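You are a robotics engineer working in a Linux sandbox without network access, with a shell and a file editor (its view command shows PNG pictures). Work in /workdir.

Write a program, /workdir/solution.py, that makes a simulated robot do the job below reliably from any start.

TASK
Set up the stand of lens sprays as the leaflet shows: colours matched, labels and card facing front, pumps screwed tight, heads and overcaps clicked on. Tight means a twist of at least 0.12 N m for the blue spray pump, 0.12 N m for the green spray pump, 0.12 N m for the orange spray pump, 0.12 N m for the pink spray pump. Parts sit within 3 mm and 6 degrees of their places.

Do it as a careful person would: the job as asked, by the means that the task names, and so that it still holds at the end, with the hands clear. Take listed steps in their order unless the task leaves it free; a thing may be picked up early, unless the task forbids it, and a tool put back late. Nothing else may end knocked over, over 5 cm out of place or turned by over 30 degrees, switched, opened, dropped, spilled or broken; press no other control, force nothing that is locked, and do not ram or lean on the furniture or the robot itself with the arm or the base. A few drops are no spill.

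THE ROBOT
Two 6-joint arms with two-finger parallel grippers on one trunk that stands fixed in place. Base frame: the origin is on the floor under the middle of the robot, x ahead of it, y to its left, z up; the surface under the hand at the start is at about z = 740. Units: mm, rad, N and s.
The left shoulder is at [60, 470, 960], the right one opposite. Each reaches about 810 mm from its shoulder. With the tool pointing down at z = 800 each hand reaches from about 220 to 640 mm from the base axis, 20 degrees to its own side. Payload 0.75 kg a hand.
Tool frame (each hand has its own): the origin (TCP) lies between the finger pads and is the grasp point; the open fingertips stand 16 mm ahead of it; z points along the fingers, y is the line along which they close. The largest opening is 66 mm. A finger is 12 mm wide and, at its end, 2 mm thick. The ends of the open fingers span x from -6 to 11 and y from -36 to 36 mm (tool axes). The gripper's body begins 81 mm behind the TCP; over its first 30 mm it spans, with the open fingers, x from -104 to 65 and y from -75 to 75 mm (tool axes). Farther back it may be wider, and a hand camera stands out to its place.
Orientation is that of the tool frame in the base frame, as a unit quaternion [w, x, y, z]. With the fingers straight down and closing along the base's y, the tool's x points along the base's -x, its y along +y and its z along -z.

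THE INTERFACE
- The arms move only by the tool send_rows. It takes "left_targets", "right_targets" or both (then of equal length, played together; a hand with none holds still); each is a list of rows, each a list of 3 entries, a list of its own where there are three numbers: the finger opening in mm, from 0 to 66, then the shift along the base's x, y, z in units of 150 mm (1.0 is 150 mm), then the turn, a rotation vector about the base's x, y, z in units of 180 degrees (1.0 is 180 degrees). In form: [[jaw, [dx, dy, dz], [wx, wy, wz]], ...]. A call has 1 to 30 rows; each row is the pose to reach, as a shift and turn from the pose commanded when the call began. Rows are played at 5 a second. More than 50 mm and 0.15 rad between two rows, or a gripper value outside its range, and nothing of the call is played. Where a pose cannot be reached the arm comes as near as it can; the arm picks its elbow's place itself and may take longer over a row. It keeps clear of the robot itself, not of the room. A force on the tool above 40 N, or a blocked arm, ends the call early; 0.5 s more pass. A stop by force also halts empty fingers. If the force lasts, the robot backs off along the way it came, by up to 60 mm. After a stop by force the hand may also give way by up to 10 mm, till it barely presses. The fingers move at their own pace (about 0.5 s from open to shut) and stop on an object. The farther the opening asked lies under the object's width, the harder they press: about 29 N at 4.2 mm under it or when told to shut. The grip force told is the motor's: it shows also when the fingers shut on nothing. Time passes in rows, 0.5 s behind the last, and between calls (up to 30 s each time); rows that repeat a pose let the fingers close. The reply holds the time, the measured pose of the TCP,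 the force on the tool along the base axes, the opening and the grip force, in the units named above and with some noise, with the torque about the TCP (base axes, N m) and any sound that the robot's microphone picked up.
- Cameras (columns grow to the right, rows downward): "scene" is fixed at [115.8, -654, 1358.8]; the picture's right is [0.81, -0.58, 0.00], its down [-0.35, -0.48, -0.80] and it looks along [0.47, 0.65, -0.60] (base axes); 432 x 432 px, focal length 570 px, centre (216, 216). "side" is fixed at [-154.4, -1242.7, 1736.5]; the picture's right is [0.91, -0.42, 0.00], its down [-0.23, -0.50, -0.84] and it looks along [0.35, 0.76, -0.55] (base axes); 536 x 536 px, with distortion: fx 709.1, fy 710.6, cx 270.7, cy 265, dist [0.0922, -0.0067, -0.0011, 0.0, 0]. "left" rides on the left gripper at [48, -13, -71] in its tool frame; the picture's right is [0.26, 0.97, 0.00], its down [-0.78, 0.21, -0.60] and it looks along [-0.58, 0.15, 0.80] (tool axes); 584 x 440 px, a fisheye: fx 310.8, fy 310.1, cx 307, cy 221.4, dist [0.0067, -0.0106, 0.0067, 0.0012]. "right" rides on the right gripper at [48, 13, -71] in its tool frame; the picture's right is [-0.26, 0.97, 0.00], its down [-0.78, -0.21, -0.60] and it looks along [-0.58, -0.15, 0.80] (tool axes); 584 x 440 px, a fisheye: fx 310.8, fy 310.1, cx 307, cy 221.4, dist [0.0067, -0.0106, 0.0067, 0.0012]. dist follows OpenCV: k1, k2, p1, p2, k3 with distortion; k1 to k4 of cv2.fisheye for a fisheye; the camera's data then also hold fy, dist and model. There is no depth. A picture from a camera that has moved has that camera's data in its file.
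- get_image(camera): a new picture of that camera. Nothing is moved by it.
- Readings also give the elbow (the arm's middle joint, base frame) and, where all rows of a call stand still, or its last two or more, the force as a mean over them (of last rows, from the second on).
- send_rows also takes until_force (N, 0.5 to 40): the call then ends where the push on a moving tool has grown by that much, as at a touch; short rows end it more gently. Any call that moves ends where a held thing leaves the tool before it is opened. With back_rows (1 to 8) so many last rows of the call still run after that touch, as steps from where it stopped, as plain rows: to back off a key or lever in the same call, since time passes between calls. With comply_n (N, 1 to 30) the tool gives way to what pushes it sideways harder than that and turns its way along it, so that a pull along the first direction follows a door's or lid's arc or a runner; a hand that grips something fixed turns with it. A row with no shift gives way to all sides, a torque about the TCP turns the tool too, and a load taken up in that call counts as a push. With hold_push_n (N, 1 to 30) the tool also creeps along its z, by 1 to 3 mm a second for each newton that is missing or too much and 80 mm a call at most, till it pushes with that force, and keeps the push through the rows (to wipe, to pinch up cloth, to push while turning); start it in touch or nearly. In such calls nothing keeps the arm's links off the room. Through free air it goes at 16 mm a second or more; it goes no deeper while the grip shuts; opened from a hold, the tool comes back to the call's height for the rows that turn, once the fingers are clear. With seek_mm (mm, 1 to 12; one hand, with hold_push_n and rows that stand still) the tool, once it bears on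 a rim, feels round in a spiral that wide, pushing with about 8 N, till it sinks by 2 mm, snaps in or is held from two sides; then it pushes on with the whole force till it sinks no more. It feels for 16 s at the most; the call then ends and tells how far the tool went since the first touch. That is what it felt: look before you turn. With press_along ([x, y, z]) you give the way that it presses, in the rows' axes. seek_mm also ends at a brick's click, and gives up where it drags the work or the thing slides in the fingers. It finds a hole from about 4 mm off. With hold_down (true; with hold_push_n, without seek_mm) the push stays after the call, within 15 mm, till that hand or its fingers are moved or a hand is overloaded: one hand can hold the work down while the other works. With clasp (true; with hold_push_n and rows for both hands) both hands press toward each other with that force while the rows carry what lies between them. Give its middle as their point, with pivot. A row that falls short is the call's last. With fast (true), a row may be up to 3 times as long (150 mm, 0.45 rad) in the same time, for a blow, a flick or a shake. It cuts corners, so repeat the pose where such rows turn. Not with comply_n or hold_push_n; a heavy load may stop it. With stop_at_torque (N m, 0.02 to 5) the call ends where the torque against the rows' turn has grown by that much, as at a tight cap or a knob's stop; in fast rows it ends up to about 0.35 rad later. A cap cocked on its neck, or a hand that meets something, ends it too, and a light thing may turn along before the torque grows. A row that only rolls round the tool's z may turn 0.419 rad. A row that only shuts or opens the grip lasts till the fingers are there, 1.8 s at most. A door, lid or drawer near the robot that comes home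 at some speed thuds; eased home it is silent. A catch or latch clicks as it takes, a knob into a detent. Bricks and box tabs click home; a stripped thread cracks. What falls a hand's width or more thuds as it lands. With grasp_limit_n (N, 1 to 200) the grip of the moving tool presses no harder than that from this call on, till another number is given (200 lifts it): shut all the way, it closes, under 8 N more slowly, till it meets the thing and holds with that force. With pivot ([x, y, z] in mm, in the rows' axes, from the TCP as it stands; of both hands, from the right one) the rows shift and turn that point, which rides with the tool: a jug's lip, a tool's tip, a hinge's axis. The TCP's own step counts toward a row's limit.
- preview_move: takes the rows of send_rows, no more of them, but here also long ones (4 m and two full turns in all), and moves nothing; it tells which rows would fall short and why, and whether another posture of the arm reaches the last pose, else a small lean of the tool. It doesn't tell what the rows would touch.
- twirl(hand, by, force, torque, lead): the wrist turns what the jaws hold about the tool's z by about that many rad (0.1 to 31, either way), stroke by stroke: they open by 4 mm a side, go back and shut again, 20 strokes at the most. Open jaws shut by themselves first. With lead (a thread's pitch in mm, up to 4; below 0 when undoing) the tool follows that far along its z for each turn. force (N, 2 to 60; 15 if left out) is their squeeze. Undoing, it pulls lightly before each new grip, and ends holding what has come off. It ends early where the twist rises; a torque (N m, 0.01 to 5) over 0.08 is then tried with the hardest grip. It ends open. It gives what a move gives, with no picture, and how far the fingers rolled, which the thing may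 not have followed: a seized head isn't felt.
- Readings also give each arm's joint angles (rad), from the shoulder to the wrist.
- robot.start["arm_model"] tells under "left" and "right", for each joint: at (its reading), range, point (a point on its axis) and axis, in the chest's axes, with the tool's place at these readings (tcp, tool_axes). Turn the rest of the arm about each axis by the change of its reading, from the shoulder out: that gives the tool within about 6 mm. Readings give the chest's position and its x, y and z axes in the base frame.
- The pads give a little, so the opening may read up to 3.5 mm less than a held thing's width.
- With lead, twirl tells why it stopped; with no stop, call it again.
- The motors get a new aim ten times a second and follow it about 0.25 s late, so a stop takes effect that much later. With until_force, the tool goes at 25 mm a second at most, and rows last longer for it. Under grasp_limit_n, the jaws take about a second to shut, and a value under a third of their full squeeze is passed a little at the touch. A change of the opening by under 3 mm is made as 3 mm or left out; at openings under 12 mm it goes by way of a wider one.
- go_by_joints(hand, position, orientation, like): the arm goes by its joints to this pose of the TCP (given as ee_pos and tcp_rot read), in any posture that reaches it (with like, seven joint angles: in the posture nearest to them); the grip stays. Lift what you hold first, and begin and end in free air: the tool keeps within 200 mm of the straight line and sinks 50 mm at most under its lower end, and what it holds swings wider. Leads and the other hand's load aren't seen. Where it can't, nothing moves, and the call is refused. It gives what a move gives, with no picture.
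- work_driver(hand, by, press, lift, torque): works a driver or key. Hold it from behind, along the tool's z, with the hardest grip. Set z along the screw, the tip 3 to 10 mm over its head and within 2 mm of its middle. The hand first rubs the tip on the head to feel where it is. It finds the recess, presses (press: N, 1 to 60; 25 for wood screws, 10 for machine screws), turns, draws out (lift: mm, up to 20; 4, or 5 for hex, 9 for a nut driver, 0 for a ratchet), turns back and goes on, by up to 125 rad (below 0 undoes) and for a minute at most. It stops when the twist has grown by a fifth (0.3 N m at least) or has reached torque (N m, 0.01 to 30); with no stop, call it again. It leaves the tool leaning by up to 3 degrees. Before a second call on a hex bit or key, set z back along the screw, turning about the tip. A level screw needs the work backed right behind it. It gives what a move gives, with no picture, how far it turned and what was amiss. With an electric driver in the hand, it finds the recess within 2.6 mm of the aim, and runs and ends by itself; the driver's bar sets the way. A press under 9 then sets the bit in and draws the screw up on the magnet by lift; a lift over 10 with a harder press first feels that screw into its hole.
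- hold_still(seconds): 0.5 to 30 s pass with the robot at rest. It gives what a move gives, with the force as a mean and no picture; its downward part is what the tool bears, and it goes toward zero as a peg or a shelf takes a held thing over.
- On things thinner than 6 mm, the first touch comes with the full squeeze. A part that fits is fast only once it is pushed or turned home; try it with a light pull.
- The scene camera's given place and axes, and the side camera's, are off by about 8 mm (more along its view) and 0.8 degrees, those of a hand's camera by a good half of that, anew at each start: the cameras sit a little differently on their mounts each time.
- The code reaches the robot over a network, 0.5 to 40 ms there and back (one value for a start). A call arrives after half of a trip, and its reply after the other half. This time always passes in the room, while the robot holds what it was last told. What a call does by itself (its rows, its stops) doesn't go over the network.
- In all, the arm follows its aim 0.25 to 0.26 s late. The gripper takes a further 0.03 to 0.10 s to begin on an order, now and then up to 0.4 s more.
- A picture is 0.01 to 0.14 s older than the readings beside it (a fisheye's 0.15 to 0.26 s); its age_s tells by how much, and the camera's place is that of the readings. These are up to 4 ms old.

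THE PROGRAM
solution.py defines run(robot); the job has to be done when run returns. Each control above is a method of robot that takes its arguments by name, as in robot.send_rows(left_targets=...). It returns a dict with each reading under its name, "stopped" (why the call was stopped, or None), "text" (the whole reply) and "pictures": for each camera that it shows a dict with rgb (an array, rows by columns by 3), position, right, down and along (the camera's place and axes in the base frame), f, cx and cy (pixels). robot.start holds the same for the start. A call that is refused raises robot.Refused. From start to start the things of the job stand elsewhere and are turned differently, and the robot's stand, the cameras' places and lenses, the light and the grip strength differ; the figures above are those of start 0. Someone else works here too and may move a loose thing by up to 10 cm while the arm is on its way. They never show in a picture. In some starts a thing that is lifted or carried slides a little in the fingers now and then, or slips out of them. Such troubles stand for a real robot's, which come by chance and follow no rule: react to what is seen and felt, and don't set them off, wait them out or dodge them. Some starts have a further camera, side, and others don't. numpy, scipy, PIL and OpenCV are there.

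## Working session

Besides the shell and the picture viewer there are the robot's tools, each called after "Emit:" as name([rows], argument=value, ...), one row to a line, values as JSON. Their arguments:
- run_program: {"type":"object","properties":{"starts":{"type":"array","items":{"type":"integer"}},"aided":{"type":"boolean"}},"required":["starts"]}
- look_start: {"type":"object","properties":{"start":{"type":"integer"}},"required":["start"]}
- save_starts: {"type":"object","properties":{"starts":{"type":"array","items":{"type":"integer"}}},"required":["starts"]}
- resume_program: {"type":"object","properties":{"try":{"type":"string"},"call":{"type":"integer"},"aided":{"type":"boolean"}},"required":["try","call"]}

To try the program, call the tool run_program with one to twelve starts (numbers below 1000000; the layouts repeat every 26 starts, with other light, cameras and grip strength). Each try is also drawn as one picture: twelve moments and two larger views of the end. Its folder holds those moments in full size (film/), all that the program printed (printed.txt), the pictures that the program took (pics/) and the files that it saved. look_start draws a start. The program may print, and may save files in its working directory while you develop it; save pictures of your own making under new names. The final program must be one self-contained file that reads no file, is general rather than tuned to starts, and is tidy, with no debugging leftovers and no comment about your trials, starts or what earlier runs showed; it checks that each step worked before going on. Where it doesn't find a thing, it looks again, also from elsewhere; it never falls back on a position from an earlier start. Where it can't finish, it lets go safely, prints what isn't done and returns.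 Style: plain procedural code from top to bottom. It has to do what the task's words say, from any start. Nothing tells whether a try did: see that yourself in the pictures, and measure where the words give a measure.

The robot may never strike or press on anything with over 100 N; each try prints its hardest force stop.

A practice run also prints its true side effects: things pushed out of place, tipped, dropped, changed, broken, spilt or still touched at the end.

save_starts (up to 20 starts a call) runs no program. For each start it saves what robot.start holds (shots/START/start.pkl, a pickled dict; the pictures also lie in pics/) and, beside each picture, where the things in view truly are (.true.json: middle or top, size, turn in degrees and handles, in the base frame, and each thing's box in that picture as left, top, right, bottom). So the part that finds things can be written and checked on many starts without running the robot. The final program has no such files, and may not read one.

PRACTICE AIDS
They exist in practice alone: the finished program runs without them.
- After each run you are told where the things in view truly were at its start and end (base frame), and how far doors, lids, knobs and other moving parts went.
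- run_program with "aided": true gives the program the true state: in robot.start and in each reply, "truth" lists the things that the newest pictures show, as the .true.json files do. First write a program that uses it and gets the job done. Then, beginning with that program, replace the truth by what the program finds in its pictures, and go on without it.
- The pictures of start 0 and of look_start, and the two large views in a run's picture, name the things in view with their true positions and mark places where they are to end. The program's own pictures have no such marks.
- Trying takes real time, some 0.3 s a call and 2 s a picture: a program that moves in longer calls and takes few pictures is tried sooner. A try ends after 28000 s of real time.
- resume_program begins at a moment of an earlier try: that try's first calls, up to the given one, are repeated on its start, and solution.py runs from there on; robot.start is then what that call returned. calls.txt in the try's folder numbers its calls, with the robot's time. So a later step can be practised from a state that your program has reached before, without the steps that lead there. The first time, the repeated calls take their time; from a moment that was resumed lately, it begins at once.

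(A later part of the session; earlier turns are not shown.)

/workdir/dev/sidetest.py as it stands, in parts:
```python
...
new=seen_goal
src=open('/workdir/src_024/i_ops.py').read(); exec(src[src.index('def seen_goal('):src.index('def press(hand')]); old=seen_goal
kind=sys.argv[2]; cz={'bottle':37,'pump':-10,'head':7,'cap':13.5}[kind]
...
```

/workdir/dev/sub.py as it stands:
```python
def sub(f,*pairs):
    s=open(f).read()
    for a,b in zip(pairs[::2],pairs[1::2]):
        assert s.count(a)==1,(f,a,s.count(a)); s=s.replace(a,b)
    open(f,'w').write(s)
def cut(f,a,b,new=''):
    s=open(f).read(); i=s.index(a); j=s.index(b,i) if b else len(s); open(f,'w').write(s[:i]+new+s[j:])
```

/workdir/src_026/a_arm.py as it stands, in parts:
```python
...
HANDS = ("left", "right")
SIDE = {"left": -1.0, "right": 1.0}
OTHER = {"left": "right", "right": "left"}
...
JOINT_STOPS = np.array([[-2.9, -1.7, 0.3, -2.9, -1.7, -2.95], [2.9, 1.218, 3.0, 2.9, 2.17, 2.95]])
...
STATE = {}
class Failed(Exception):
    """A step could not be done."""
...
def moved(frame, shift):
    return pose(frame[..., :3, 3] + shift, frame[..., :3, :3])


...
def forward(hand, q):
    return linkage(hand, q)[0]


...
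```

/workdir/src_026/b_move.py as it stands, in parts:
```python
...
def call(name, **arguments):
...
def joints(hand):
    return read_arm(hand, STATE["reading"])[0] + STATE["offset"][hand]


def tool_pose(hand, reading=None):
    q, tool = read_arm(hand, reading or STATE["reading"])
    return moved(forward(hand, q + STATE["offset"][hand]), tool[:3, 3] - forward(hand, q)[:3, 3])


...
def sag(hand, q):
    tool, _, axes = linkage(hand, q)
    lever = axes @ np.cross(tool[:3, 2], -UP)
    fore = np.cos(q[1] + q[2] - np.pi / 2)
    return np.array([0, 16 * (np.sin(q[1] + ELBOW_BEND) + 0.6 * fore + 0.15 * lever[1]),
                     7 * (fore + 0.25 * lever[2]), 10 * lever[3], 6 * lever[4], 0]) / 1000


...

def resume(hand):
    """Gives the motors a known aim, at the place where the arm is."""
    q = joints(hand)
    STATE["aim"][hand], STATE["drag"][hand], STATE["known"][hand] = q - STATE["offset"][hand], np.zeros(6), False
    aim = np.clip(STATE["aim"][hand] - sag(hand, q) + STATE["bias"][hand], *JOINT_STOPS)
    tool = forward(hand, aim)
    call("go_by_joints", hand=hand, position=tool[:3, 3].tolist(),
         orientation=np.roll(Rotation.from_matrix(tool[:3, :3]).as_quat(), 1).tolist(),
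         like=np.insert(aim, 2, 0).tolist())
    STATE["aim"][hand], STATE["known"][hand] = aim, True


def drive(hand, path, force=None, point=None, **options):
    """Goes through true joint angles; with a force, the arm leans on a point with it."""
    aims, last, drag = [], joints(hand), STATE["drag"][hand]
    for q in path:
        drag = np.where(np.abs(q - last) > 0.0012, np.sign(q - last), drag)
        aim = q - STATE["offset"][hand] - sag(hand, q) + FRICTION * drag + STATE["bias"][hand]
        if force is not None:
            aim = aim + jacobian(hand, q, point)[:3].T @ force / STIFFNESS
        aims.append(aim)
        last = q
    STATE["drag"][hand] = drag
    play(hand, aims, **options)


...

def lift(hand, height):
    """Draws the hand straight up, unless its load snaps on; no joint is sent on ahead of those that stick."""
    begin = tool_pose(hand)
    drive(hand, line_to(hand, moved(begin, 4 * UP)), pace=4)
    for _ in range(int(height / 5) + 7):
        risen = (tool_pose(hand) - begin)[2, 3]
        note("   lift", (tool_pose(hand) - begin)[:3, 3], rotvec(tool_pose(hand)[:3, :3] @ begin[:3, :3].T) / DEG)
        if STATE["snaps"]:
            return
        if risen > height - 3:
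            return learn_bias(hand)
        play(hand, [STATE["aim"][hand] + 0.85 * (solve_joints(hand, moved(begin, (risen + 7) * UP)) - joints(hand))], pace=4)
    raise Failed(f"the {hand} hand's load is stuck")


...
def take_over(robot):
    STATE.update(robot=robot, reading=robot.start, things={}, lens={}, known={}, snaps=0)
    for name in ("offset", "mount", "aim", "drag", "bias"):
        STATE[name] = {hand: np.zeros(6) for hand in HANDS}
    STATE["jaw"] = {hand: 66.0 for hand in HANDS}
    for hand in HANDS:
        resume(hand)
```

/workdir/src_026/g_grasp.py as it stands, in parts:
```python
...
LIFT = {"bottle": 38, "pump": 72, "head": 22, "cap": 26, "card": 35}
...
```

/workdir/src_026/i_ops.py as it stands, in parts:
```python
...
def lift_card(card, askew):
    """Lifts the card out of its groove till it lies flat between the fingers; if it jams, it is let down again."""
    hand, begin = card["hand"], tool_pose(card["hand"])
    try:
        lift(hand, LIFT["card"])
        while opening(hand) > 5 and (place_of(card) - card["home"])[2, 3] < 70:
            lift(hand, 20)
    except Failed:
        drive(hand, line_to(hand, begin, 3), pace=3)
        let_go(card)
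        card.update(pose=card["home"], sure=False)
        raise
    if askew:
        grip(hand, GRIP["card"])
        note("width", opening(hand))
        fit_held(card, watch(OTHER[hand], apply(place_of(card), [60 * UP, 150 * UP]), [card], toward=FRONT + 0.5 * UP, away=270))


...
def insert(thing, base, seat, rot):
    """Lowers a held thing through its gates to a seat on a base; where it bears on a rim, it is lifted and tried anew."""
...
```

```bash
cd /workdir; cat src/e_see.py src/g_grasp.py src/f_plan.py
```

```text
# ---------------------------------------------------------------- measuring things in pictures

HUES = {"blue": (222, 32, 0.35), "green": (125, 48, 0.3), "orange": (22, 13, 0.68), "pink": (335, 30, 0.33)}


def ramp(values, middle, width):
    return np.clip((values - middle) / width + 0.5, 0, 1)


def likeness(rgb, paint):
    """How much colours look like a paint, from 0 to 1."""
    hsv = cv2.cvtColor(np.float32(rgb).reshape(-1, 1, 3) / 255, cv2.COLOR_RGB2HSV).reshape(np.shape(rgb))
    hue, strength, light = np.moveaxis(hsv, -1, 0)
    if paint == "dark":
        return ramp(-light, -0.45, 0.2) * ramp(rgb[..., 2] + 14.0 - 0.85 * rgb[..., 0], 0, 14)
    if paint == "shade":
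        return -2 * np.log(light + 0.05)
    if paint == "white":
        return ramp(-strength, -0.3, 0.25)
    middle, spread, least = HUES[paint]
    return ramp(spread - np.abs(wrap((hue - middle) * DEG)) / DEG, 0, 8) * ramp(strength, least, 0.14) * ramp(light, 0.1, 0.06)


def outline(view, thing, part, frame):
    """A part's outline as far as it shows: points in the thing's frame, pixels, outward directions."""
    points, along, first, second = np.moveaxis(part["edges"], 1, 0)
    to_eye = apply(inverse(frame), view["eye"][:3, 3]) - points
    rim = (first * to_eye).sum(1) * (second * to_eye).sum(1) < 0
    points, along, outward = points[rim], along[rim], unit(first + second)[rim]
    across = unit(np.cross(along, to_eye[rim]))
    across *= np.sign((across * outward).sum(1))[:, None]
    points = points + part["rounding"] * (outward[:, 2:] > 0) * (across - outward / (outward * first[rim]).sum(1)[:, None])
    pixels, ahead, outside = (project(view, apply(frame, p)) for p in (points, points + along, points + across))
    normals = unit((ahead - pixels)[:, ::-1] * (1, -1))
    normals *= np.sign((normals * (outside - pixels)).sum(1))[:, None]
    keep = in_picture(view, pixels, 6)
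    keep[keep] = in_sight(view, apply(frame, points[keep]), [thing], None if part["paint"] == "shade" else part)
    return points[keep], pixels[keep], normals[keep]


def find_edges(view, pixels, normals, paint, reach):
    """The three likeliest edges along each normal: how many pixels out they lie, and their worth."""
    steps = np.arange(-reach - 4, reach + 4.5)
    spots = pixels[:, None] + steps[:, None] * normals[:, None]
    line = np.mean([sample(view["rgb"], spots + aside * normals[:, None, ::-1] * (1, -1)) for aside in (-1.2, 0, 1.2)], 0)
    windows = np.lib.stride_tricks.sliding_window_view(line, 7, axis=1)
    step = norm(windows @ np.array([0, 0.35, 0.65, 0, -0.65, -0.35, 0]))
    worth = step ** 2 / (step ** 2 + (0.1 * norm(windows.mean(-1)) + 6) ** 2)
    drop = 0 if paint is None else np.lib.stride_tricks.sliding_window_view(
        likeness(line, paint), 7, axis=1) @ np.array([1, 1, 1, 0, -1, -1, -1]) / 3
    before, peak, after = step[:, :-2], step[:, 1:-1], step[:, 2:]
    worth = (worth * np.clip(0.45 + 0.55 * drop, 0, 1))[:, 1:-1] * (peak >= before) * (peak > after)
    shifts = steps[4:-4] + np.clip(0.5 * (before - after) / np.minimum(before - 2 * peak + after, -1e-3), -0.5, 0.5)
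    best = np.argsort(-worth, axis=1)[:, :3]
    return np.take_along_axis(shifts, best, 1), np.take_along_axis(worth, best, 1)


def match_edges(slopes, shifts, worths, spread, guesses, widths):
    """The unknowns that put most outline points on an edge, and the worth of each point's edge."""
    for width in widths:
        misses = shifts - (guesses @ slopes.T)[..., None]
        pulls = worths * np.exp(-0.5 * (misses / width[:, None]) ** 2)
        chosen = pulls.argmax(2)[..., None]
        pull, miss = (np.take_along_axis(values, chosen, 2)[..., 0] for values in (pulls, misses))
        weighted = slopes.T * (0.6 * pull / width ** 2)[:, None]
        merit = 0.6 * pull.sum(1) - 0.5 * ((guesses / spread) ** 2).sum(1)
        guesses = guesses + np.linalg.solve(weighted @ slopes + np.diag(spread ** -2.0), (
            (weighted * miss[:, None]).sum(2) - guesses / spread ** 2)[..., None])[..., 0]
    return guesses[merit.argmax()], pull[merit.argmax()]


def fit(thing, views, spread, reach=8.0, swivel=0.0):
    """Moves a thing with its riders till their outlines lie on the pictures' edges; returns how well they do.

    spread: how far the pose may be off along and about each axis; swivel: and about the thing's
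    own z; reach: how far to look, in mm.
    """
    if not views:
        return 0.0
    begin, middle = thing["pose"], SHAPES[thing["kind"]][0]["middle"]
    parts = [(member, part, inverse(begin) @ member["pose"])
             for member in [thing] + riders(thing) for part in SHAPES[member["kind"]]]
    sizes = np.array([view["focal"][0] / norm(apply(place_of(thing, view), middle) - view["eye"][:3, 3]) for view in views])
    play_of = [0.1 if view["hand"] == thing.get("hand") or len(views) == 1 else 0.35 for view in views]
    spread = np.maximum(np.r_[spread, swivel, 0.15, np.repeat(play_of, 3)], 1e-6)
    unknown, chance = np.zeros(len(spread)), np.random.default_rng(0)
    for span in (reach, max(reach / 3, 1.5), 1.5):
        lines = [(np.zeros((0, len(spread))), np.zeros((0, 3)), np.zeros((0, 3)), np.zeros(0))]
        for number, view in enumerate(views):
            own = slice(8 + 3 * number, 11 + 3 * number)
            frame = moved(place_of(thing, view), unknown[own])
            carrier = (frame @ inverse(thing["pose"]))[:3, :3]
            for member, part, seat in parts:
                points, pixels, normals = outline(view, member, part, frame @ seat)
                if len(points) < 3:
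                    continue
                shifts, worths = find_edges(view, pixels, normals, paint_of(member, part),
                                            int(np.clip(span * sizes[number], 3, 45)))
                points, slope = apply(seat, points), np.zeros((len(points), len(spread)))
                slope[:, own] = np.stack([((project(view, apply(frame, points) + 0.1 * axis) - pixels) * normals).sum(1) * 10
                                          for axis in np.eye(3)], 1)
                slope[:, :3] = slope[:, own] @ carrier
                slope[:, 3:6] = np.cross((points - middle) @ thing["pose"][:3, :3].T, slope[:, :3])
                slope[:, 6] = slope[:, 3:6] @ thing["pose"][:3, 2]
                shifts, slope[:, 7] = shifts + (slope @ unknown)[:, None], 1
                lines.append((slope, shifts, worths, np.full(len(points), sizes[number])))
        slopes, shifts, worths, scales = (np.concatenate(column) for column in zip(*lines))
        count = int(np.clip(12000 / (len(slopes) + 1), 2, 60)) if span == reach else 1
        guesses = np.tile(unknown, (count, 1))
        guesses[1:, :7] += chance.normal(size=(count - 1, 7)) * spread[:7]
        widths = [np.maximum(scales * span * share, 0.8) for share in (0.3, 0.3, 0.2, 0.12, 0.07, 0.04, 0.04, 0.04)]
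        unknown, pull = match_edges(slopes, shifts, worths, spread, guesses, widths)
        rot = spin(unknown[3:6]) @ begin[:3, :3] @ turn(2, unknown[6])
        put(thing, pose(apply(begin, middle) + unknown[:3] - rot @ middle, rot))
    return pull.sum() / max(len(pull), 15)


def find_mount(hand, views):
    """Finds how a camera sits on its hand from the edges of the open fingers."""
    view = dict(views[0], rgb=np.percentile([v["rgb"] for v in views], 75, axis=0).astype(np.uint8))
    (tip, back, front, _, thick), (root, far_back, far_front, far_inner, far_outer) = FINGER[:2]
    lines = [((back, 0, tip), (far_back, far_inner, root), 14), ((front, thick, tip), (far_front, far_outer, root), 14),
             ((back, 0, tip), (front, 0, tip), 5)]
    points = np.vstack([np.linspace(a, b, count + 2)[1:-1] for a, b, count in lines])
    along = np.vstack([np.tile(unit(np.subtract(b, a)), (count, 1)) for a, b, count in lines])
    points = points + (0, view["hands"][hand][1] / 2, 0)
    points, along = np.vstack([points, points * (1, -1, 1)]) + (0, PAD[1], 0), np.vstack([along, along * (1, -1, 1)])

    def seen(mount, where):
        view["eye"] = pose(view["mount"][:3, 3] + mount[:3], spin(mount[3:6]) @ view["mount"][:3, :3])
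        return project(view, where)

    mount, spread = np.zeros(7), np.array([4, 4, 6, 0.008, 0.008, 0.008, 0.2])
    for reach in (40, 25, 12, 6, 3):
        pixels = seen(mount, points)
        normals = unit((seen(mount, points + along) - pixels)[:, ::-1] * (1, -1))
        inside = np.repeat(pixels.reshape(2, -1, 2).mean(1), len(points) // 2, 0)
        normals *= np.sign(((pixels - inside) * normals).sum(1))[:, None]
        shift, worth = (values[:, 0] for values in find_edges(view, pixels, normals, "dark", reach))
        found = worth > 0.6
        slopes = np.stack([((seen(mount + step, points) - pixels) * normals).sum(1) * 1e4
                           for step in np.eye(7) * 1e-4], 1)[found] + np.eye(7)[6]
        misses = shift[found] + slopes[:, :6] @ mount[:6]
        for _ in range(5):
            weight = 6 / (1 + ((misses - slopes @ mount) / (reach / 3)) ** 2)
            mount = np.linalg.solve((slopes.T * weight) @ slopes + np.diag(spread ** -2.0), (slopes.T * weight) @ misses)
    if (np.abs(misses - slopes @ mount) < 1).sum() < 45:
        raise Failed(f"the fingers are not found in the {hand} camera's pictures")
    STATE["mount"][hand], STATE["lens"][hand] = mount[:6], view


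# ---------------------------------------------------------------- choosing grasps
# A grasp is the tool's pose in the frame of the thing. Where no single grasp serves at both
# ends of a move, the thing is set down on the way and taken anew.

# height on the thing, depth between the fingers, width, step between headings, cost
HOLDS = {"bottle": [(50, 4, 33.5, 90, 0), (48, 18, 33.5, 90, 3), (23, 18, 33.5, 90, 5), (70.5, 10.5, 16.5, 15, 5)],
         "pump": [(9.5, 10, 25, 15, 0)],
         "head": [(10, 10.5, 13.8, 15, 0)],
         "cap": [(15, 9, 22, 15, 0)]}
# angles by which the fingers may stand askew to a thing that they cannot reach squarely
ASKEW = {"bottle": (0, -7, 7, -14, 14, -21, 21, -28, 28, -35, 35, -40, 40), "card": (0, -4, 4, -7, 7, -10, -12, -14, -16, -18)}
LIFT = {"bottle": 38, "pump": 72, "head": 22, "cap": 26, "card": 35}


def grasps_for(kind):
    """Grasps with the spots that they hold, their widths, their costs, and the costs of standing far askew.

    A card that is held askew jams in its groove unless the fingers point at its far lower corner.
    """
    found = []
    if kind == "card":
        spots = [(y, 158, np.arange(30, 151, 10)) for y in (0, -60, 60)] + [
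            (102, 158, np.arange(10, 61, 5)), (-102, 158, np.arange(120, 171, 5))]
        for y, z, pitches in spots:
            for pitch in pitches * DEG:
                jam = 80 + 500 * np.abs(pitch - np.arctan2(z, y + np.array([110, -110]))).min()
                for rot in aimed(-90 * DEG, pitch, np.array([0, np.pi])):
                    found.append((pose((0, y, z) - rot @ (PAD + (0, 0, 2)), rot), (0, y, z), 3, abs(y) / 15, jam))
    for height, depth, width, step, cost in HOLDS.get(kind, ()):
        for heading in np.arange(0, 360, step) * DEG:
            for rot in aimed(heading, np.arange(-175, 181, 5 if step == 90 or heading % (np.pi / 2) < 0.01 else 10) * DEG):
                if width > 30 or kind != "bottle" or rot[2, 2] < 0:
                    blind = kind == "head" and rot[0, 0] > -0.55
                    found.append((pose(height * UP - rot @ (PAD + (0, 0, depth)), rot), height * UP, width, cost + 4 * blind, 0))
    return [np.array(column) for column in zip(*found)]


def backed_off(tools, share=1.0):
    """Where the open hand waits before it closes in on a grasp."""
    return moved(tools, share * (14 * UP - 30 * tools[..., :3, 2]))


def is_flipped(tools):
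    """Whether the camera is above the fingers, where a held thing hides what is under it."""
    return tools[..., 2, 0] > 0.3


def posture_cost(hand, tools, kind):
    """How awkward tool poses are for taking or setting down; infinite where they can't be had."""
    steep = np.arcsin(np.clip(-tools[..., 2, 2], -1, 1)) / DEG
    fair = (np.abs(tools[..., 2, 1]) < 0.12) & (steep > 28) | (kind == "card")
    room = np.min([joint_room(hand, t) for t in (tools[fair], moved(tools[fair], LIFT[kind] * UP), backed_off(tools[fair]))], 0)
    cost = np.full(fair.shape, np.inf)
    straight = np.maximum(1 - (solve_joints(hand, tools[fair])[:, 2] - JOINT_LOW[2]) / 0.7, 0)
    cost[fair] = np.where(room > 0, 3 * np.maximum(1 - room / 0.3, 0) ** 2 + 4 * straight ** 2 + 10 * straight ** 6, np.inf)
    return cost + ((steep - 58) / (40 if kind == "card" else 18)) ** 2 + 3 * is_flipped(tools)


def crowding_cost(hand, tools, widths, thing, at_rest):
    """The cost of coming near to other things on the way in and out of grasps."""
    cost = np.zeros(len(tools))
    for width in np.unique(widths):
        own = tools[widths == width]
        ways = np.concatenate([own, backed_off(own, 0.4), backed_off(own)])
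        gap = clearance(hand, ways, min(width + (32 if at_rest is None else 12), 66), () if at_rest else (thing,), False,
                        not (at_rest and thing.get("hand")))
        gap = np.minimum(gap.reshape(3, -1).min(0), clearance(hand, moved(own, LIFT[thing["kind"]] * UP), width, (thing,), False, True))
        gap -= 4 * (thing["kind"] == "card")
        cost[widths == width] = np.where(gap > -2, 2 * np.maximum(1 - gap / 4, 0) + 30 * np.maximum(0.5 - gap, 0), np.inf)
    return cost


def resting(kind, place, rot):
    """The pose of a thing that rests, turned so, with its middle over a place."""
    parts = SHAPES[kind]
    low = min((part["corners"] @ rot.T)[:, 2].min() for part in parts)
    return pose(np.asarray(place) - (rot @ parts[0]["middle"]) * (1, 1, 0) - low * UP, rot)


def free_spots(thing, count=6):
    """Places on the mat with room around them."""
    grid = np.array([(x, y, 0) for x in np.arange(-160, 70, 15) for y in np.arange(-250, 251, 15)], float)
    spots = apply(STATE["things"]["mat", None]["pose"], grid)
    room = gaps(spots + 12 * UP, 0, (thing, STATE["things"]["mat", None]), 90.0)
    merit, chosen = room - 0.12 * np.abs(spots[:, 1]) - 0.1 * np.abs(spots[:, 0] - 400), []
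    merit[room < (45 if thing["kind"] == "bottle" else 28)] = -np.inf
    while len(chosen) < count and merit.max() > -np.inf:
        chosen.append(spots[merit.argmax()])
        merit[norm(spots - chosen[-1]) < 75] = -np.inf
    return chosen


def is_upright(thing):
    return place_of(thing)[2, 2] > 0.9


def turned(frame, step):
    """A pose turned about its own z in all steps of so many degrees."""
    return list(frame @ pose(rot=turn(2, np.arange(0, 360, step) * DEG)))


def way_stations(thing):
    """Poses in which a thing may be set down on the mat on its way."""
    kind, stations = thing["kind"], []
    rots = [] if kind == "pump" else [np.eye(3)]
    if kind == "pump" or not is_upright(thing):
        rots += list(turn(1, np.pi / 2) @ turn(2, np.arange(4) * np.pi / 2))
    for spot in free_spots(thing):
        stations += [resting(kind, spot, turn(2, yaw) @ rot) for rot in rots for yaw in np.arange(0, 360, 30) * DEG]
    return stations


def plan_move(thing, goals, stations=(), hands=HANDS, makeshift=0.0):
    """The first leg of the best way to a goal; all goals but the first cost a makeshift's price on top."""
    kind, frame = thing["kind"], place_of(thing)
    sunk = (resting(kind, on_furniture(middle_of(thing)[None])[0], frame[:3, :3]) - frame)[2, 3]
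    frame = moved(frame, sunk * (0 < sunk < 8) * UP)
    askew = np.array((0,) if thing.get("hand") else ASKEW.get(kind, (0,))) * DEG
    first, last = len(askew), len(askew) + len(goals)
    grasps, spots, widths, extra, jam = grasps_for(kind)
    poses = np.array([frame] * first + list(goals) + list(stations))
    tools = poses[:, None] @ grasps
    axes = tools[0, :, :3, 0] if kind == "card" else UP[None]
    tools[:first] = pose(apply(frame, spots), np.array([spin(angle * axes) for angle in askew])) @ moved(tools[0], -apply(frame, spots))
    cost = np.hstack([posture_cost(hand, tools, kind) + extra / 2 + (0 if hand in hands and not load_of(hand) else np.inf) for hand in HANDS])
    cost[:first] += 36 * np.abs(askew)[:, None] + np.outer(np.maximum(np.abs(askew) - 4 * DEG, 0), np.tile(jam, 2))
    cost[first:last] += 15 * np.tile(is_flipped(tools[first:last]), 2) * (kind in SEATS)
    checked = np.zeros(len(poses), bool)
    while True:
        onward = np.full(len(poses), np.inf)
        onward[first], onward[first + 1:last] = 0, makeshift
        for _ in range(4):
            by_grasp = (cost + onward[:, None]).min(0)
            onward[last:] = (cost[last:] + by_grasp).min(1) + 7
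        if not np.isfinite((cost[:first] + by_grasp).min()):
            return None
        rows, columns = [(cost[:first] + by_grasp).min(1).argmin()], []
        while not first <= rows[-1] < last:
            columns.append((cost[rows[-1]] + by_grasp).argmin())
            rows.append((cost[:, columns[-1]] + onward).argmin())
        if checked[rows].all():
            break
        for row in np.array(rows)[~checked[rows]]:
            checked[row] = True
            for hand, own in zip(HANDS, np.split(cost[row], 2)):
                fair = np.isfinite(own)
                own[fair] += crowding_cost(hand, tools[row, fair], widths[fair], thing, None if 0 < row < first else row == 0)
    number, k = divmod(columns[0], len(grasps))
    STATE["dbg"] = [(HANDS[c // len(grasps)], spots[c % len(grasps)][2 - (kind == "card")], [(np.round(np.array([np.arctan2(t[1, 2], t[0, 2]), np.arcsin(-t[2, 2])]) / DEG).tolist(), "F" * int(t[2, 0] > .3), round(float(cost[r, c]), 1)) for r in rows[i:i + 2] for t in [tools[r, c % len(grasps)]]]) for i, c in enumerate(columns)], round(askew[rows[0]] / DEG)
    return {"hand": HANDS[number], "grasp": grasps[k], "spot": spots[k], "width": widths[k], "askew": askew[rows[0]],
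            "take": inverse(frame) @ tools[rows[0], k], "goal": poses[rows[1]], "last": rows[1] < last}


# ---------------------------------------------------------------- keeping clear

def hand_balls(hand, jaw):
    """Points with radii that fill a hand, in its tool frame."""
    balls = []
    for side in (-1, 1):
        for z in (16, 10, 3, -5, -13, -20, -28, -36):
            x0, x1, y0, y1 = (np.interp(-z, -FINGER[:, 0], FINGER[:, k]) for k in range(1, 5))
            balls += [[x, side * (jaw / 2 + y), z, 0] for x in (x0, (x0 + x1) / 2, x1) for y in (y0, y1)]
        balls += [[x, side * (jaw / 2 + 17), z, 12] for x in (-15, 14) for z in (-48, -66)]
    balls += [[x, y, -95, 16] for x in (-14, 10) for y in np.linspace(-61, 61, 7)]
    balls += [[-4, 0, -125, 35], [-4, 0, -165, 36], [0, 0, -205, 42], [-78, 0, -120, 31], [-45, 0, -122, 16],
              [53, 13 * SIDE[hand], -77, 14], [36, 13 * SIDE[hand], -86, 9]]
    balls = np.array(balls, float)
    return balls + np.outer(0.03 * np.maximum(-balls[:, 2], 0), (0, 0, 0, 1)) + (0, PAD[1], 0, 0)


def arm_balls(hand, q):
    """Places along the forearm, for one or many sets of joint angles."""
    places = linkage(hand, q)[1]
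    return places[..., 3:4, :] + np.linspace(0.18, 1, 6)[:, None] * (places[..., 2:3, :] - places[..., 3:4, :])


def outer_points(thing):
    """Points that cover a thing, in its own frame."""
    points = np.vstack([part["edges"][:, 0] for part in SHAPES[thing["kind"]]])
    return points[np.unique((points / 7).round(), axis=0, return_index=True)[1]]


def load_of(hand):
    return next((thing for thing in STATE["things"].values() if thing.get("hand") == hand), None)


def gaps(points, radii, skip=(), far=40.0):
    """The distance of balls from the nearest thing, up to a limit."""
    gap = np.full(points.shape[:-1], far)
    flat, radii = points.reshape(-1, 3), np.broadcast_to(radii, gap.shape).ravel()
    for thing in STATE["things"].values():
        if among(thing, skip):
            continue
        frame, parts = place_of(thing), SHAPES[thing["kind"]]
        for part in parts[:1] if thing["kind"] in ("card", "stand", "holder") else parts:
            corners = apply(frame, part["corners"])
            near = np.nonzero(np.abs(flat[:, 2] - corners[:, 2].mean()) < np.ptp(corners[:, 2]) / 2 + far + radii)[0]
            near = near[(np.abs(flat[near] - corners.mean(0)).T < np.ptp(corners, axis=0)[:, None] / 2 + far + radii[near]).all(0)]
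            planes = part["planes"] @ inverse(frame)
            depth = (flat[near] @ planes[:, :3].T + planes[:, 3]).max(1) - radii[near]
            gap.ravel()[near] = np.minimum(gap.ravel()[near], depth)
    return gap


def clearance(hand, tools, jaw=None, skip=(), loaded=True, alone=False):
    """How far the arm and its load stay from everything else, for many tool poses."""
    balls, load = hand_balls(hand, opening(hand) if jaw is None else jaw), load_of(hand)
    if load and loaded:
        balls = np.vstack([balls, np.pad(apply(load["pose"], outer_points(load)), ((0, 0), (0, 1)))])
    points = np.concatenate([apply(tools, balls[:, :3]), arm_balls(hand, solve_joints(hand, tools))], 1)
    radii = np.r_[balls[:, 3], np.full(6, 42.0)]
    gap = gaps(points, radii, tuple(skip) + (load,))
    gap = np.minimum(gap, np.maximum(points[..., 0] - 185, points[..., 2] - 870) - radii).min(1)
    if not alone:
        other = OTHER[hand]
        coarse = np.array([[0, 0, -10, 25 + opening(other) / 4], [0, 0, -50, 35 + opening(other) / 4], [0, -45, -92, 42],
                           [0, 45, -92, 42], [45, 0, -80, 28], [-75, 0, -120, 38], [0, 0, -150, 45], [0, 0, -205, 45]])
        centres = np.vstack([apply(tool_pose(other), coarse[:, :3]), arm_balls(other, joints(other))])
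        for centre, radius in zip(centres, np.r_[coarse[:, 3], np.full(6, 45.0)]):
            gap = np.minimum(gap, (norm(points - centre) - radii).min(1) - radius - 10)
    return gap


def ways_out(hand, q):
    """First steps from joint angles into the open: none, upward ones, and those that gain the most room."""
    tool, around = forward(hand, q), unit(lattice(*[[-1, 0, 1]] * 3))
    back = unit((shoulder(hand) - tool[:3, 3]) * (1, 1, 0))
    room = sum(clearance(hand, moved(tool, far * around)) for far in (20, 40, 70)) + 4 * around @ (UP + back)
    room[joint_room(hand, moved(tool, 65 * around)) < 0] = -np.inf
    best, second = 65 * around[np.argsort(-room)[:2]]
    ways = [[45 * UP], [100 * UP + 10 * back], [170 * UP + 50 * back], [70 * UP + 120 * back],
            [best], [second], [best, best + 90 * UP + 50 * back]]
    return [[]] + [list(solve_joints(hand, moved(tool, way))) for way in ways if joint_room(hand, moved(tool, way)).min() > 0]


def route(hand, goal):
    """Joint angles of a clear way to a tool pose, or None."""
    begin, end = joints(hand), solve_joints(hand, goal)
    firsts, lasts = ways_out(hand, begin), ways_out(hand, end)
    ways = [first + last[::-1] + [end] for first in firsts for last in lasts]
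    chance = np.random.default_rng(0)
    for _ in range(40):
        via = (begin + end) / 2 + chance.normal((0, -0.35, 0.2, 0, 0, 0), (0.3, 0.25, 0.3, 0.1, 0.4, 0.3))
        if joint_room(hand, forward(hand, via)) > 0:
            ways.append(firsts[chance.integers(len(firsts))] + [via] + lasts[chance.integers(len(lasts))][::-1] + [end])
    levers, narrow = np.array([600, 600, 450, 150, 200, 100]), None
    for way in sorted(ways, key=lambda way: norm(np.diff([begin] + way, axis=0) * levers).sum()):
        path = np.vstack([[begin]] + [np.linspace(a, b, int(norm((b - a) * levers) / 14) + 2)[1:]
                                      for a, b in zip([begin] + way, way)])
        gap = clearance(hand, forward(hand, path))
        gone = np.r_[0, np.cumsum(norm(np.diff(path, axis=0) * levers))]
        wide, enough = ((gap + 2 >= np.minimum(np.minimum(gap[0] + growth * gone, gap[-1] + growth * (gone[-1] - gone)), room)).all()
                        for growth, room in ((0.1, 22), (0.02, 14)))
        if wide:
            return way
        narrow = narrow or (way if enough else None)
    return narrow


def travel(hand, goal, jaw=None, pace=34.0):
    way = route(hand, goal)
    if way is None:
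        raise Failed(f"the {hand} arm finds no clear way")
    for q in way[:-1]:
        drive(hand, [q], pace=pace)
    drive(hand, way[-1:], jaw=jaw, pace=pace, rest=1)
    if STATE["known"][hand]:
        learn_bias(hand)
    else:
        resume(hand)


def park(hand):
    goal = pose((300, -430 * SIDE[hand], 1010), aimed(0, 75 * DEG))
    if load_of(hand):
        goal = pose((390, -340 * SIDE[hand], 1060), tool_pose(hand)[:3, :3])
    if norm(tool_pose(hand)[:3, 3] - goal[:3, 3]) > 30:
        travel(hand, goal)


def watch(hand, points, things=(), earlier=(), toward=None, away=150, sinking=0.0):
    """A list of one picture of points on things from a new direction, or of none; the other hand keeps room for sinking."""
    headings, pitches, aways, slants = (grid.ravel() for grid in np.meshgrid(
        np.arange(-180, 180, 12) * DEG, np.arange(30, 116, 12) * DEG, (115, 150, 200, 270), (0.25, 0.45)))
    rots, middle, lens = aimed(headings, pitches), np.mean(points, 0), STATE["lens"][hand]
    sights = np.c_[-np.sin(slants), np.full(len(slants), -0.1 * SIDE[hand]), np.cos(slants)]
    tools = pose(middle - (rots @ (lens["mount"][:3, 3] + aways[:, None] * sights)[..., None])[..., 0], rots)
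    eyes = tools @ lens["mount"]
    backs = unit(eyes[:, :3, 3] - middle)
    cost = 0.6 * norm((solve_joints(hand, tools) - joints(hand)) * (2, 2, 2, 0.6, 0.6, 0.4)) + np.abs(aways - away) / 35
    for view in earlier:
        cost += 20 * np.maximum(np.abs(backs @ unit(view["eye"][:3, 3] - middle)) - 0.45, 0) ** 2
    if toward is not None:
        cost += 8 * (1 - backs @ unit(np.asarray(toward, float)))
    order = np.argsort(cost)
    order = order[(joint_room(hand, tools[order]) > 0.06) & (tools[order, 2, 3] > MAT_TOP + 100)]
    for part in np.array_split(order, len(order) // 150 + 1):
        part = part[clearance(hand, tools[part]) > 16]
        if len(part) and sinking:
            part = part[clearance(hand, moved(tools[part], sinking * UP)) > 10]
        for k in part:
            view = dict(lens, eye=eyes[k], hands={h: (tools[k] if h == hand else tool_pose(h), opening(h)) for h in HANDS})
            if in_picture(view, project(view, points), 25).all() and in_sight(view, points, things).all() and route(hand, tools[k]):
                travel(hand, tools[k])
                return [look(hand)]
    return []
```

```bash
cd /workdir/src; cat ../dev/sub.py; cat > /tmp/e1.py <<'EOF'
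exec(open('/workdir/dev/sub.py').read())
# A
sub('b_move.py','''            resume(hand)
            raise Failed(f"the {hand} arm was stopped''','''            resume(hand, OTHER[hand])
            raise Failed(f"the {hand} arm was stopped''')
cut('b_move.py','def resume(hand):','def drive(','''def resume(*hands):
    """Gives the motors of some arms a known aim, at the places where these are."""
    for hand in hands:
        STATE["aim"][hand], STATE["drag"][hand] = joints(hand) - STATE["offset"][hand], np.zeros(6)
        STATE["known"][hand] = False
    for hand in hands:
        aim = np.clip(STATE["aim"][hand] - sag(hand, joints(hand)) + STATE["bias"][hand], *JOINT_STOPS)
        tool = forward(hand, aim)
        call("go_by_joints", hand=hand, position=tool[:3, 3].tolist(),
             orientation=np.roll(Rotation.from_matrix(tool[:3, :3]).as_quat(), 1).tolist(),
             like=np.insert(aim, 2, 0).tolist())
        STATE["aim"][hand], STATE["known"][hand] = aim, True


''')
sub('b_move.py','''    for hand in HANDS:
        resume(hand)
''','''    resume(*HANDS)
''')
# B
sub('b_move.py','''def lift(hand, height):
    """Draws the hand straight up, unless its load snaps on; no joint is sent on ahead of those that stick."""
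    begin = tool_pose(hand)
''','''def lift(hand, height, aside=0.0):
    """Draws the hand up, unless its load snaps on; no joint is sent on ahead of those that stick."""
    begin = moved(tool_pose(hand), aside)
''')
sub('i_ops.py','''        lift(hand, LIFT["card"])
''','''        lift(hand, LIFT["card"], -5 * SIDE[hand] * bool(askew) * card["home"][:3, 1])
''')
EOF
python3 /tmp/e1.py; sed -n '/^def resume/,/^def drive/p' b_move.py; cat ../dev/cs.py | head -30; cat /tmp/cp.py
```

```text
def sub(f,*pairs):
    s=open(f).read()
    for a,b in zip(pairs[::2],pairs[1::2]):
        assert s.count(a)==1,(f,a,s.count(a)); s=s.replace(a,b)
    open(f,'w').write(s)
def cut(f,a,b,new=''):
    s=open(f).read(); i=s.index(a); j=s.index(b,i) if b else len(s); open(f,'w').write(s[:i]+new+s[j:])
def resume(*hands):
    """Gives the motors of some arms a known aim, at the places where these are."""
    for hand in hands:
        STATE["aim"][hand], STATE["drag"][hand] = joints(hand) - STATE["offset"][hand], np.zeros(6)
        STATE["known"][hand] = False
    for hand in hands:
        aim = np.clip(STATE["aim"][hand] - sag(hand, joints(hand)) + STATE["bias"][hand], *JOINT_STOPS)
        tool = forward(hand, aim)
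        call("go_by_joints", hand=hand, position=tool[:3, 3].tolist(),
             orientation=np.roll(Rotation.from_matrix(tool[:3, :3]).as_quat(), 1).tolist(),
             like=np.insert(aim, 2, 0).tolist())
        STATE["aim"][hand], STATE["known"][hand] = aim, True


def drive(hand, path, force=None, point=None, **options):
import sys,glob,re
for run in sys.argv[1:]:
  for d in sorted(glob.glob(f'/workdir/runs/{run}*')):
    o=[]
    for l in open(d+'/log.txt'):
        f=lambda s:[float(x) for x in s.split()]
        if m:=re.search(r'^ *(\d+) PLAN card (.*)',l): o.append('\n '+m[1]+' '+re.sub(r"[\[\]\(\)',]|\.0\b",'',m[2])+':')
        elif m:=re.search(r'^ *(\d+) MARK card_over',l): o.append('\n   '+m[1]+'>')
        elif m:=re.search(r' corner \[(.*?)\] \[(.*?)\]',l): v=f(m[1]); o.append('%.0f,%.0f,%.0f'%tuple(v))
        elif m:=re.search(r' (SINK|LEVEL|SWEEP|DOWNC|ENDS) ?(.*)',l): o.append(m[1][:2]+m[2])
        elif m:=re.search(r'MISS card (\S+) \[(.*?)\]',l): o.append('END %s %s'%(m[1],m[2]))
        elif '>>>> card' in l: o.append('!!'+l[10:40].strip())
    print(d.split('t')[-1],' '.join(o).replace('-0,','0,'))
exec(open('/workdir/dev/lib.py').read())
for run in ['026_start67','026_start84','026_start92','025_start71','026_start102','026_start85','025_start64']:
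    T=at_mark(run,'card'); card=T['card',None]; goal=T['stand',None]['pose']@pose(SLOT)
    grasps,spots,widths,extra,jam=grasps_for('card')
    print(run,goal[:3,3])
    for hand in HANDS:
        far=SIDE[hand]; corner=np.array([0,110*far,0])
        sl=goal@pose(corner-(0,10*far,0),turn(0,-CARD_TILT*far))@pose(-corner)
        tools=goal@grasps; c=posture_cost(hand,tools,'card'); ok=np.isfinite(c)
        cr=np.full(len(c),np.inf); cr[ok]=crowding_cost(hand,tools[ok],widths[ok],card,False)
        ch=posture_cost(hand,moved(tools,50*UP),'card'); cb=posture_cost(hand,pose((420, 0, MAT_TOP + 145),goal[:3,:3])@grasps,'card')
        for k in np.argsort(c+cr+extra/2)[:6]:
            if np.isfinite(c[k]): print('  ',hand,spots[k][1],round(np.arcsin(-tools[k,2,2])/DEG),'F'*int(is_flipped(tools[k])),'cost %.1f cr %.1f high %.1f betw %.1f'%(c[k],cr[k],ch[k],cb[k]),'q',(solve_joints(hand,tools[k])-STATE['offset'][hand])[1:3],(solve_joints(hand,moved(sl@grasps[k],45*UP))-STATE['offset'][hand])[1:3])
```

```bash
cd /workdir; grep -h "PLAN card" runs/026_*/log.txt runs/025_*/log.txt | cut -c1-220 | head -70
```

```text
  95 PLAN card ([('left', (0), [([-81.0, 50.0], '', 2.6), ([-90.0, 50.0], '', 0.2)])], -4)
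  98 PLAN card ([('right', (-60), [([89.0, 50.0], '', 3.0), ([90.0, 50.0], '', 2.0)])], 0)
 109 PLAN card ([('left', (60), [([-91.0, 50.0], '', 3.0), ([-88.0, 50.0], '', 2.1)])], 0)
 432 PLAN card ([('left', (0), [([-84.0, 45.0], '', 2.7), ([-92.0, 40.0], '', 0.3)])], -4)
 462 PLAN card ([('left', (0), [([-84.0, 30.0], '', 3.9), ([-91.0, 30.0], '', 1.8)])], -4)
 423 PLAN card ([('left', (102), [([-70.0, 33.0], '', 39.4), ([-91.0, 35.0], '', 3.7)])], -16)
 429 PLAN card ([('left', (102), [([-73.0, 33.0], '', 31.8), ([-91.0, 35.0], '', 3.7)])], -12)
 435 PLAN card ([('left', (102), [([-73.0, 33.0], '', 30.3), ([-91.0, 35.0], '', 3.7)])], -12)
 441 PLAN card ([('left', (102), [([-73.0, 33.0], '', 29.5), ([-90.0, 35.0], '', 3.7)])], -12)
 445 PLAN card ([('right', (-60), [([90.0, 30.0], '', 3.5), ([90.0, 30.0], '', 3.7)])], 0)
  85 PLAN card ([('left', (0), [([-84.0, 40.0], '', 2.9), ([-92.0, 40.0], '', 0.2)])], -4)
  88 PLAN card ([('right', (-60), [([87.0, 60.0], '', 3.1), ([88.0, 60.0], '', 2.0)])], 0)
  99 PLAN card ([('left', (60), [([-92.0, 50.0], '', 3.1), ([-89.0, 50.0], '', 2.4)])], 0)
  88 PLAN card ([('left', (0), [([-81.0, 50.0], '', 2.7), ([-90.0, 50.0], '', 0.2)])], -4)
  91 PLAN card ([('right', (-60), [([89.0, 50.0], '', 3.0), ([90.0, 50.0], '', 2.0)])], 0)
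 102 PLAN card ([('left', (60), [([-91.0, 49.0], '', 3.1), ([-88.0, 50.0], '', 2.1)])], 0)
 455 PLAN card ([('left', (0), [([-85.0, 35.0], '', 2.9), ([-93.0, 30.0], '', 1.2)])], -4)
 425 PLAN card ([('left', (102), [([-73.0, 33.0], '', 34.4), ([-91.0, 35.0], '', 3.7)])], -14)
  82 PLAN card ([('left', (0), [([-83.0, 40.0], '', 4.1), ([-90.0, 40.0], '', 0.2)])], -4)
  85 PLAN card ([('right', (-60), [([89.0, 60.0], '', 3.1), ([90.0, 60.0], '', 2.0)])], 0)
  97 PLAN card ([('left', (60), [([-90.0, 30.0], '', 3.5), ([-89.0, 30.0], '', 4.1)])], 0)
 463 PLAN card ([('left', (0), [([-83.0, 34.0], '', 3.7), ([-90.0, 30.0], '', 1.2)])], -4)
  68 PLAN card ([('left', (0), [([-80.0, 50.0], '', 2.6), ([-89.0, 50.0], '', 0.1)])], -4)
  71 PLAN card ([('right', (-60), [([91.0, 50.0], '', 3.1), ([91.0, 50.0], '', 2.0)])], 0)
 103 PLAN card ([('left', (60), [([-90.0, 59.0], '', 3.0), ([-86.0, 60.0], '', 2.0)])], 0)
 155 PLAN card ([('left', (0), [([-82.0, 55.0], '', 2.5), ([-89.0, 50.0], '', 0.1)])], -4)
 158 PLAN card ([('right', (-60), [([91.0, 50.0], '', 3.0), ([91.0, 50.0], '', 2.0)])], 0)
 184 PLAN card ([('left', (60), [([-90.0, 60.0], '', 3.1), ([-86.0, 60.0], '', 2.0)])], 0)
 389 PLAN card ([('left', (0), [([-86.0, 60.0], '', 1.3), ([-91.0, 60.0], '', 0.5)])], 0)
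 418 PLAN card ([('left', (102), [([-74.0, 34.0], '', 30.9), ([-90.0, 35.0], '', 3.7)])], -12)
 424 PLAN card ([('left', (102), [([-76.0, 33.0], '', 26.2), ([-90.0, 35.0], '', 3.7)])], -10)
 428 PLAN card ([('right', (-102), [([91.0, 29.0], '', 5.0), ([90.0, 30.0], '', 5.6)])], 0)
 452 PLAN card ([('left', (102), [([-89.0, 20.0], '', 5.4), ([-90.0, 20.0], '', 7.7)])], 0)
 379 PLAN card ([('left', (0), [([-86.0, 60.0], '', 1.2), ([-90.0, 60.0], '', 0.2)])], 0)
 430 PLAN card ([('left', (0), [([-86.0, 60.0], '', 1.2), ([-91.0, 60.0], '', 0.2)])], 0)
  23 PLAN card ([('left', (0), [([-85.0, 30.0], '', 4.1), ([-91.0, 30.0], '', 0.5)])], -4)
  25 PLAN card ([('right', (-60), [([89.0, 60.0], '', 3.0), ([89.0, 60.0], '', 2.0)])], 0)
  36 PLAN card ([('left', (60), [([-91.0, 30.0], '', 3.5), ([-89.0, 30.0], '', 4.2)])], 0)
  73 PLAN card ([('left', (0), [([-86.0, 35.0], '', 5.7), ([-90.0, 30.0], '', 1.1)])], -4)
  22 PLAN card ([('left', (102), [([-77.0, 19.0], '', 51.3), ([-91.0, 20.0], '', 11.5)])], -12)
  22 PLAN card ([('left', (102), [([-85.0, 30.0], '', 7.8), ([-91.0, 30.0], '', 4.6)])], -4)
  22 PLAN card ([('left', (0), [([-86.0, 60.0], '', 1.3), ([-91.0, 60.0], '', 0.2)])], 0)
  22 PLAN card ([('left', (102), [([-76.0, 24.0], '', 43.0), ([-90.0, 25.0], '', 9.2)])], -12)
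  42 PLAN card ([('right', (-102), [([90.0, 30.0], '', 4.9), ([90.0, 30.0], '', 5.4)])], 0)
  22 PLAN card ([('left', (102), [([-70.0, 33.0], '', 39.5), ([-90.0, 35.0], '', 3.7)])], -16)
  22 PLAN card ([('left', (0), [([-86.0, 60.0], '', 1.2), ([-90.0, 60.0], '', 0.1)])], 0)
  22 PLAN card ([('left', (0), [([-86.0, 60.0], '', 1.2), ([-90.0, 60.0], '', 0.1)])], 0)
  26 PLAN card ([('left', (0), [([-85.0, 30.0], '', 7.7), ([-90.0, 30.0], '', 0.5)])], -4)
  28 PLAN card ([('right', (-60), [([90.0, 60.0], '', 3.0), ([90.0, 60.0], '', 2.0)])], 0)
  41 PLAN card ([('left', (60), [([-90.0, 30.0], '', 3.5), ([-89.0, 30.0], '', 7.2)])], 0)
  91 PLAN card ([('left', (60), [([-85.0, 35.0], '', 8.5), ([-90.0, 30.0], '', 3.0)])], -4)
  22 PLAN card ([('left', (102), [([-75.0, 29.0], '', 35.4), ([-90.0, 30.0], '', 10.5)])], -12)
  62 PLAN card ([('right', (-102), [([91.0, 30.0], '', 4.9), ([90.0, 30.0], '', 5.6)])], 0)
  31 PLAN card ([('left', (0), [([-81.0, 50.0], '', 2.6), ([-90.0, 50.0], '', 0.2)])], -4)
  34 PLAN card ([('right', (-60), [([90.0, 50.0], '', 3.1), ([90.0, 50.0], '', 2.0)])], 0)
  45 PLAN card ([('left', (60), [([-90.0, 50.0], '', 3.1), ([-88.0, 50.0], '', 2.1)])], 0)
  81 PLAN card ([('left', (0), [([-84.0, 45.0], '', 2.7), ([-90.0, 40.0], '', 0.2)])], -4)
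  22 PLAN card ([('left', (0), [([-84.0, 30.0], '', 3.9), ([-90.0, 30.0], '', 1.0)])], -4)
```

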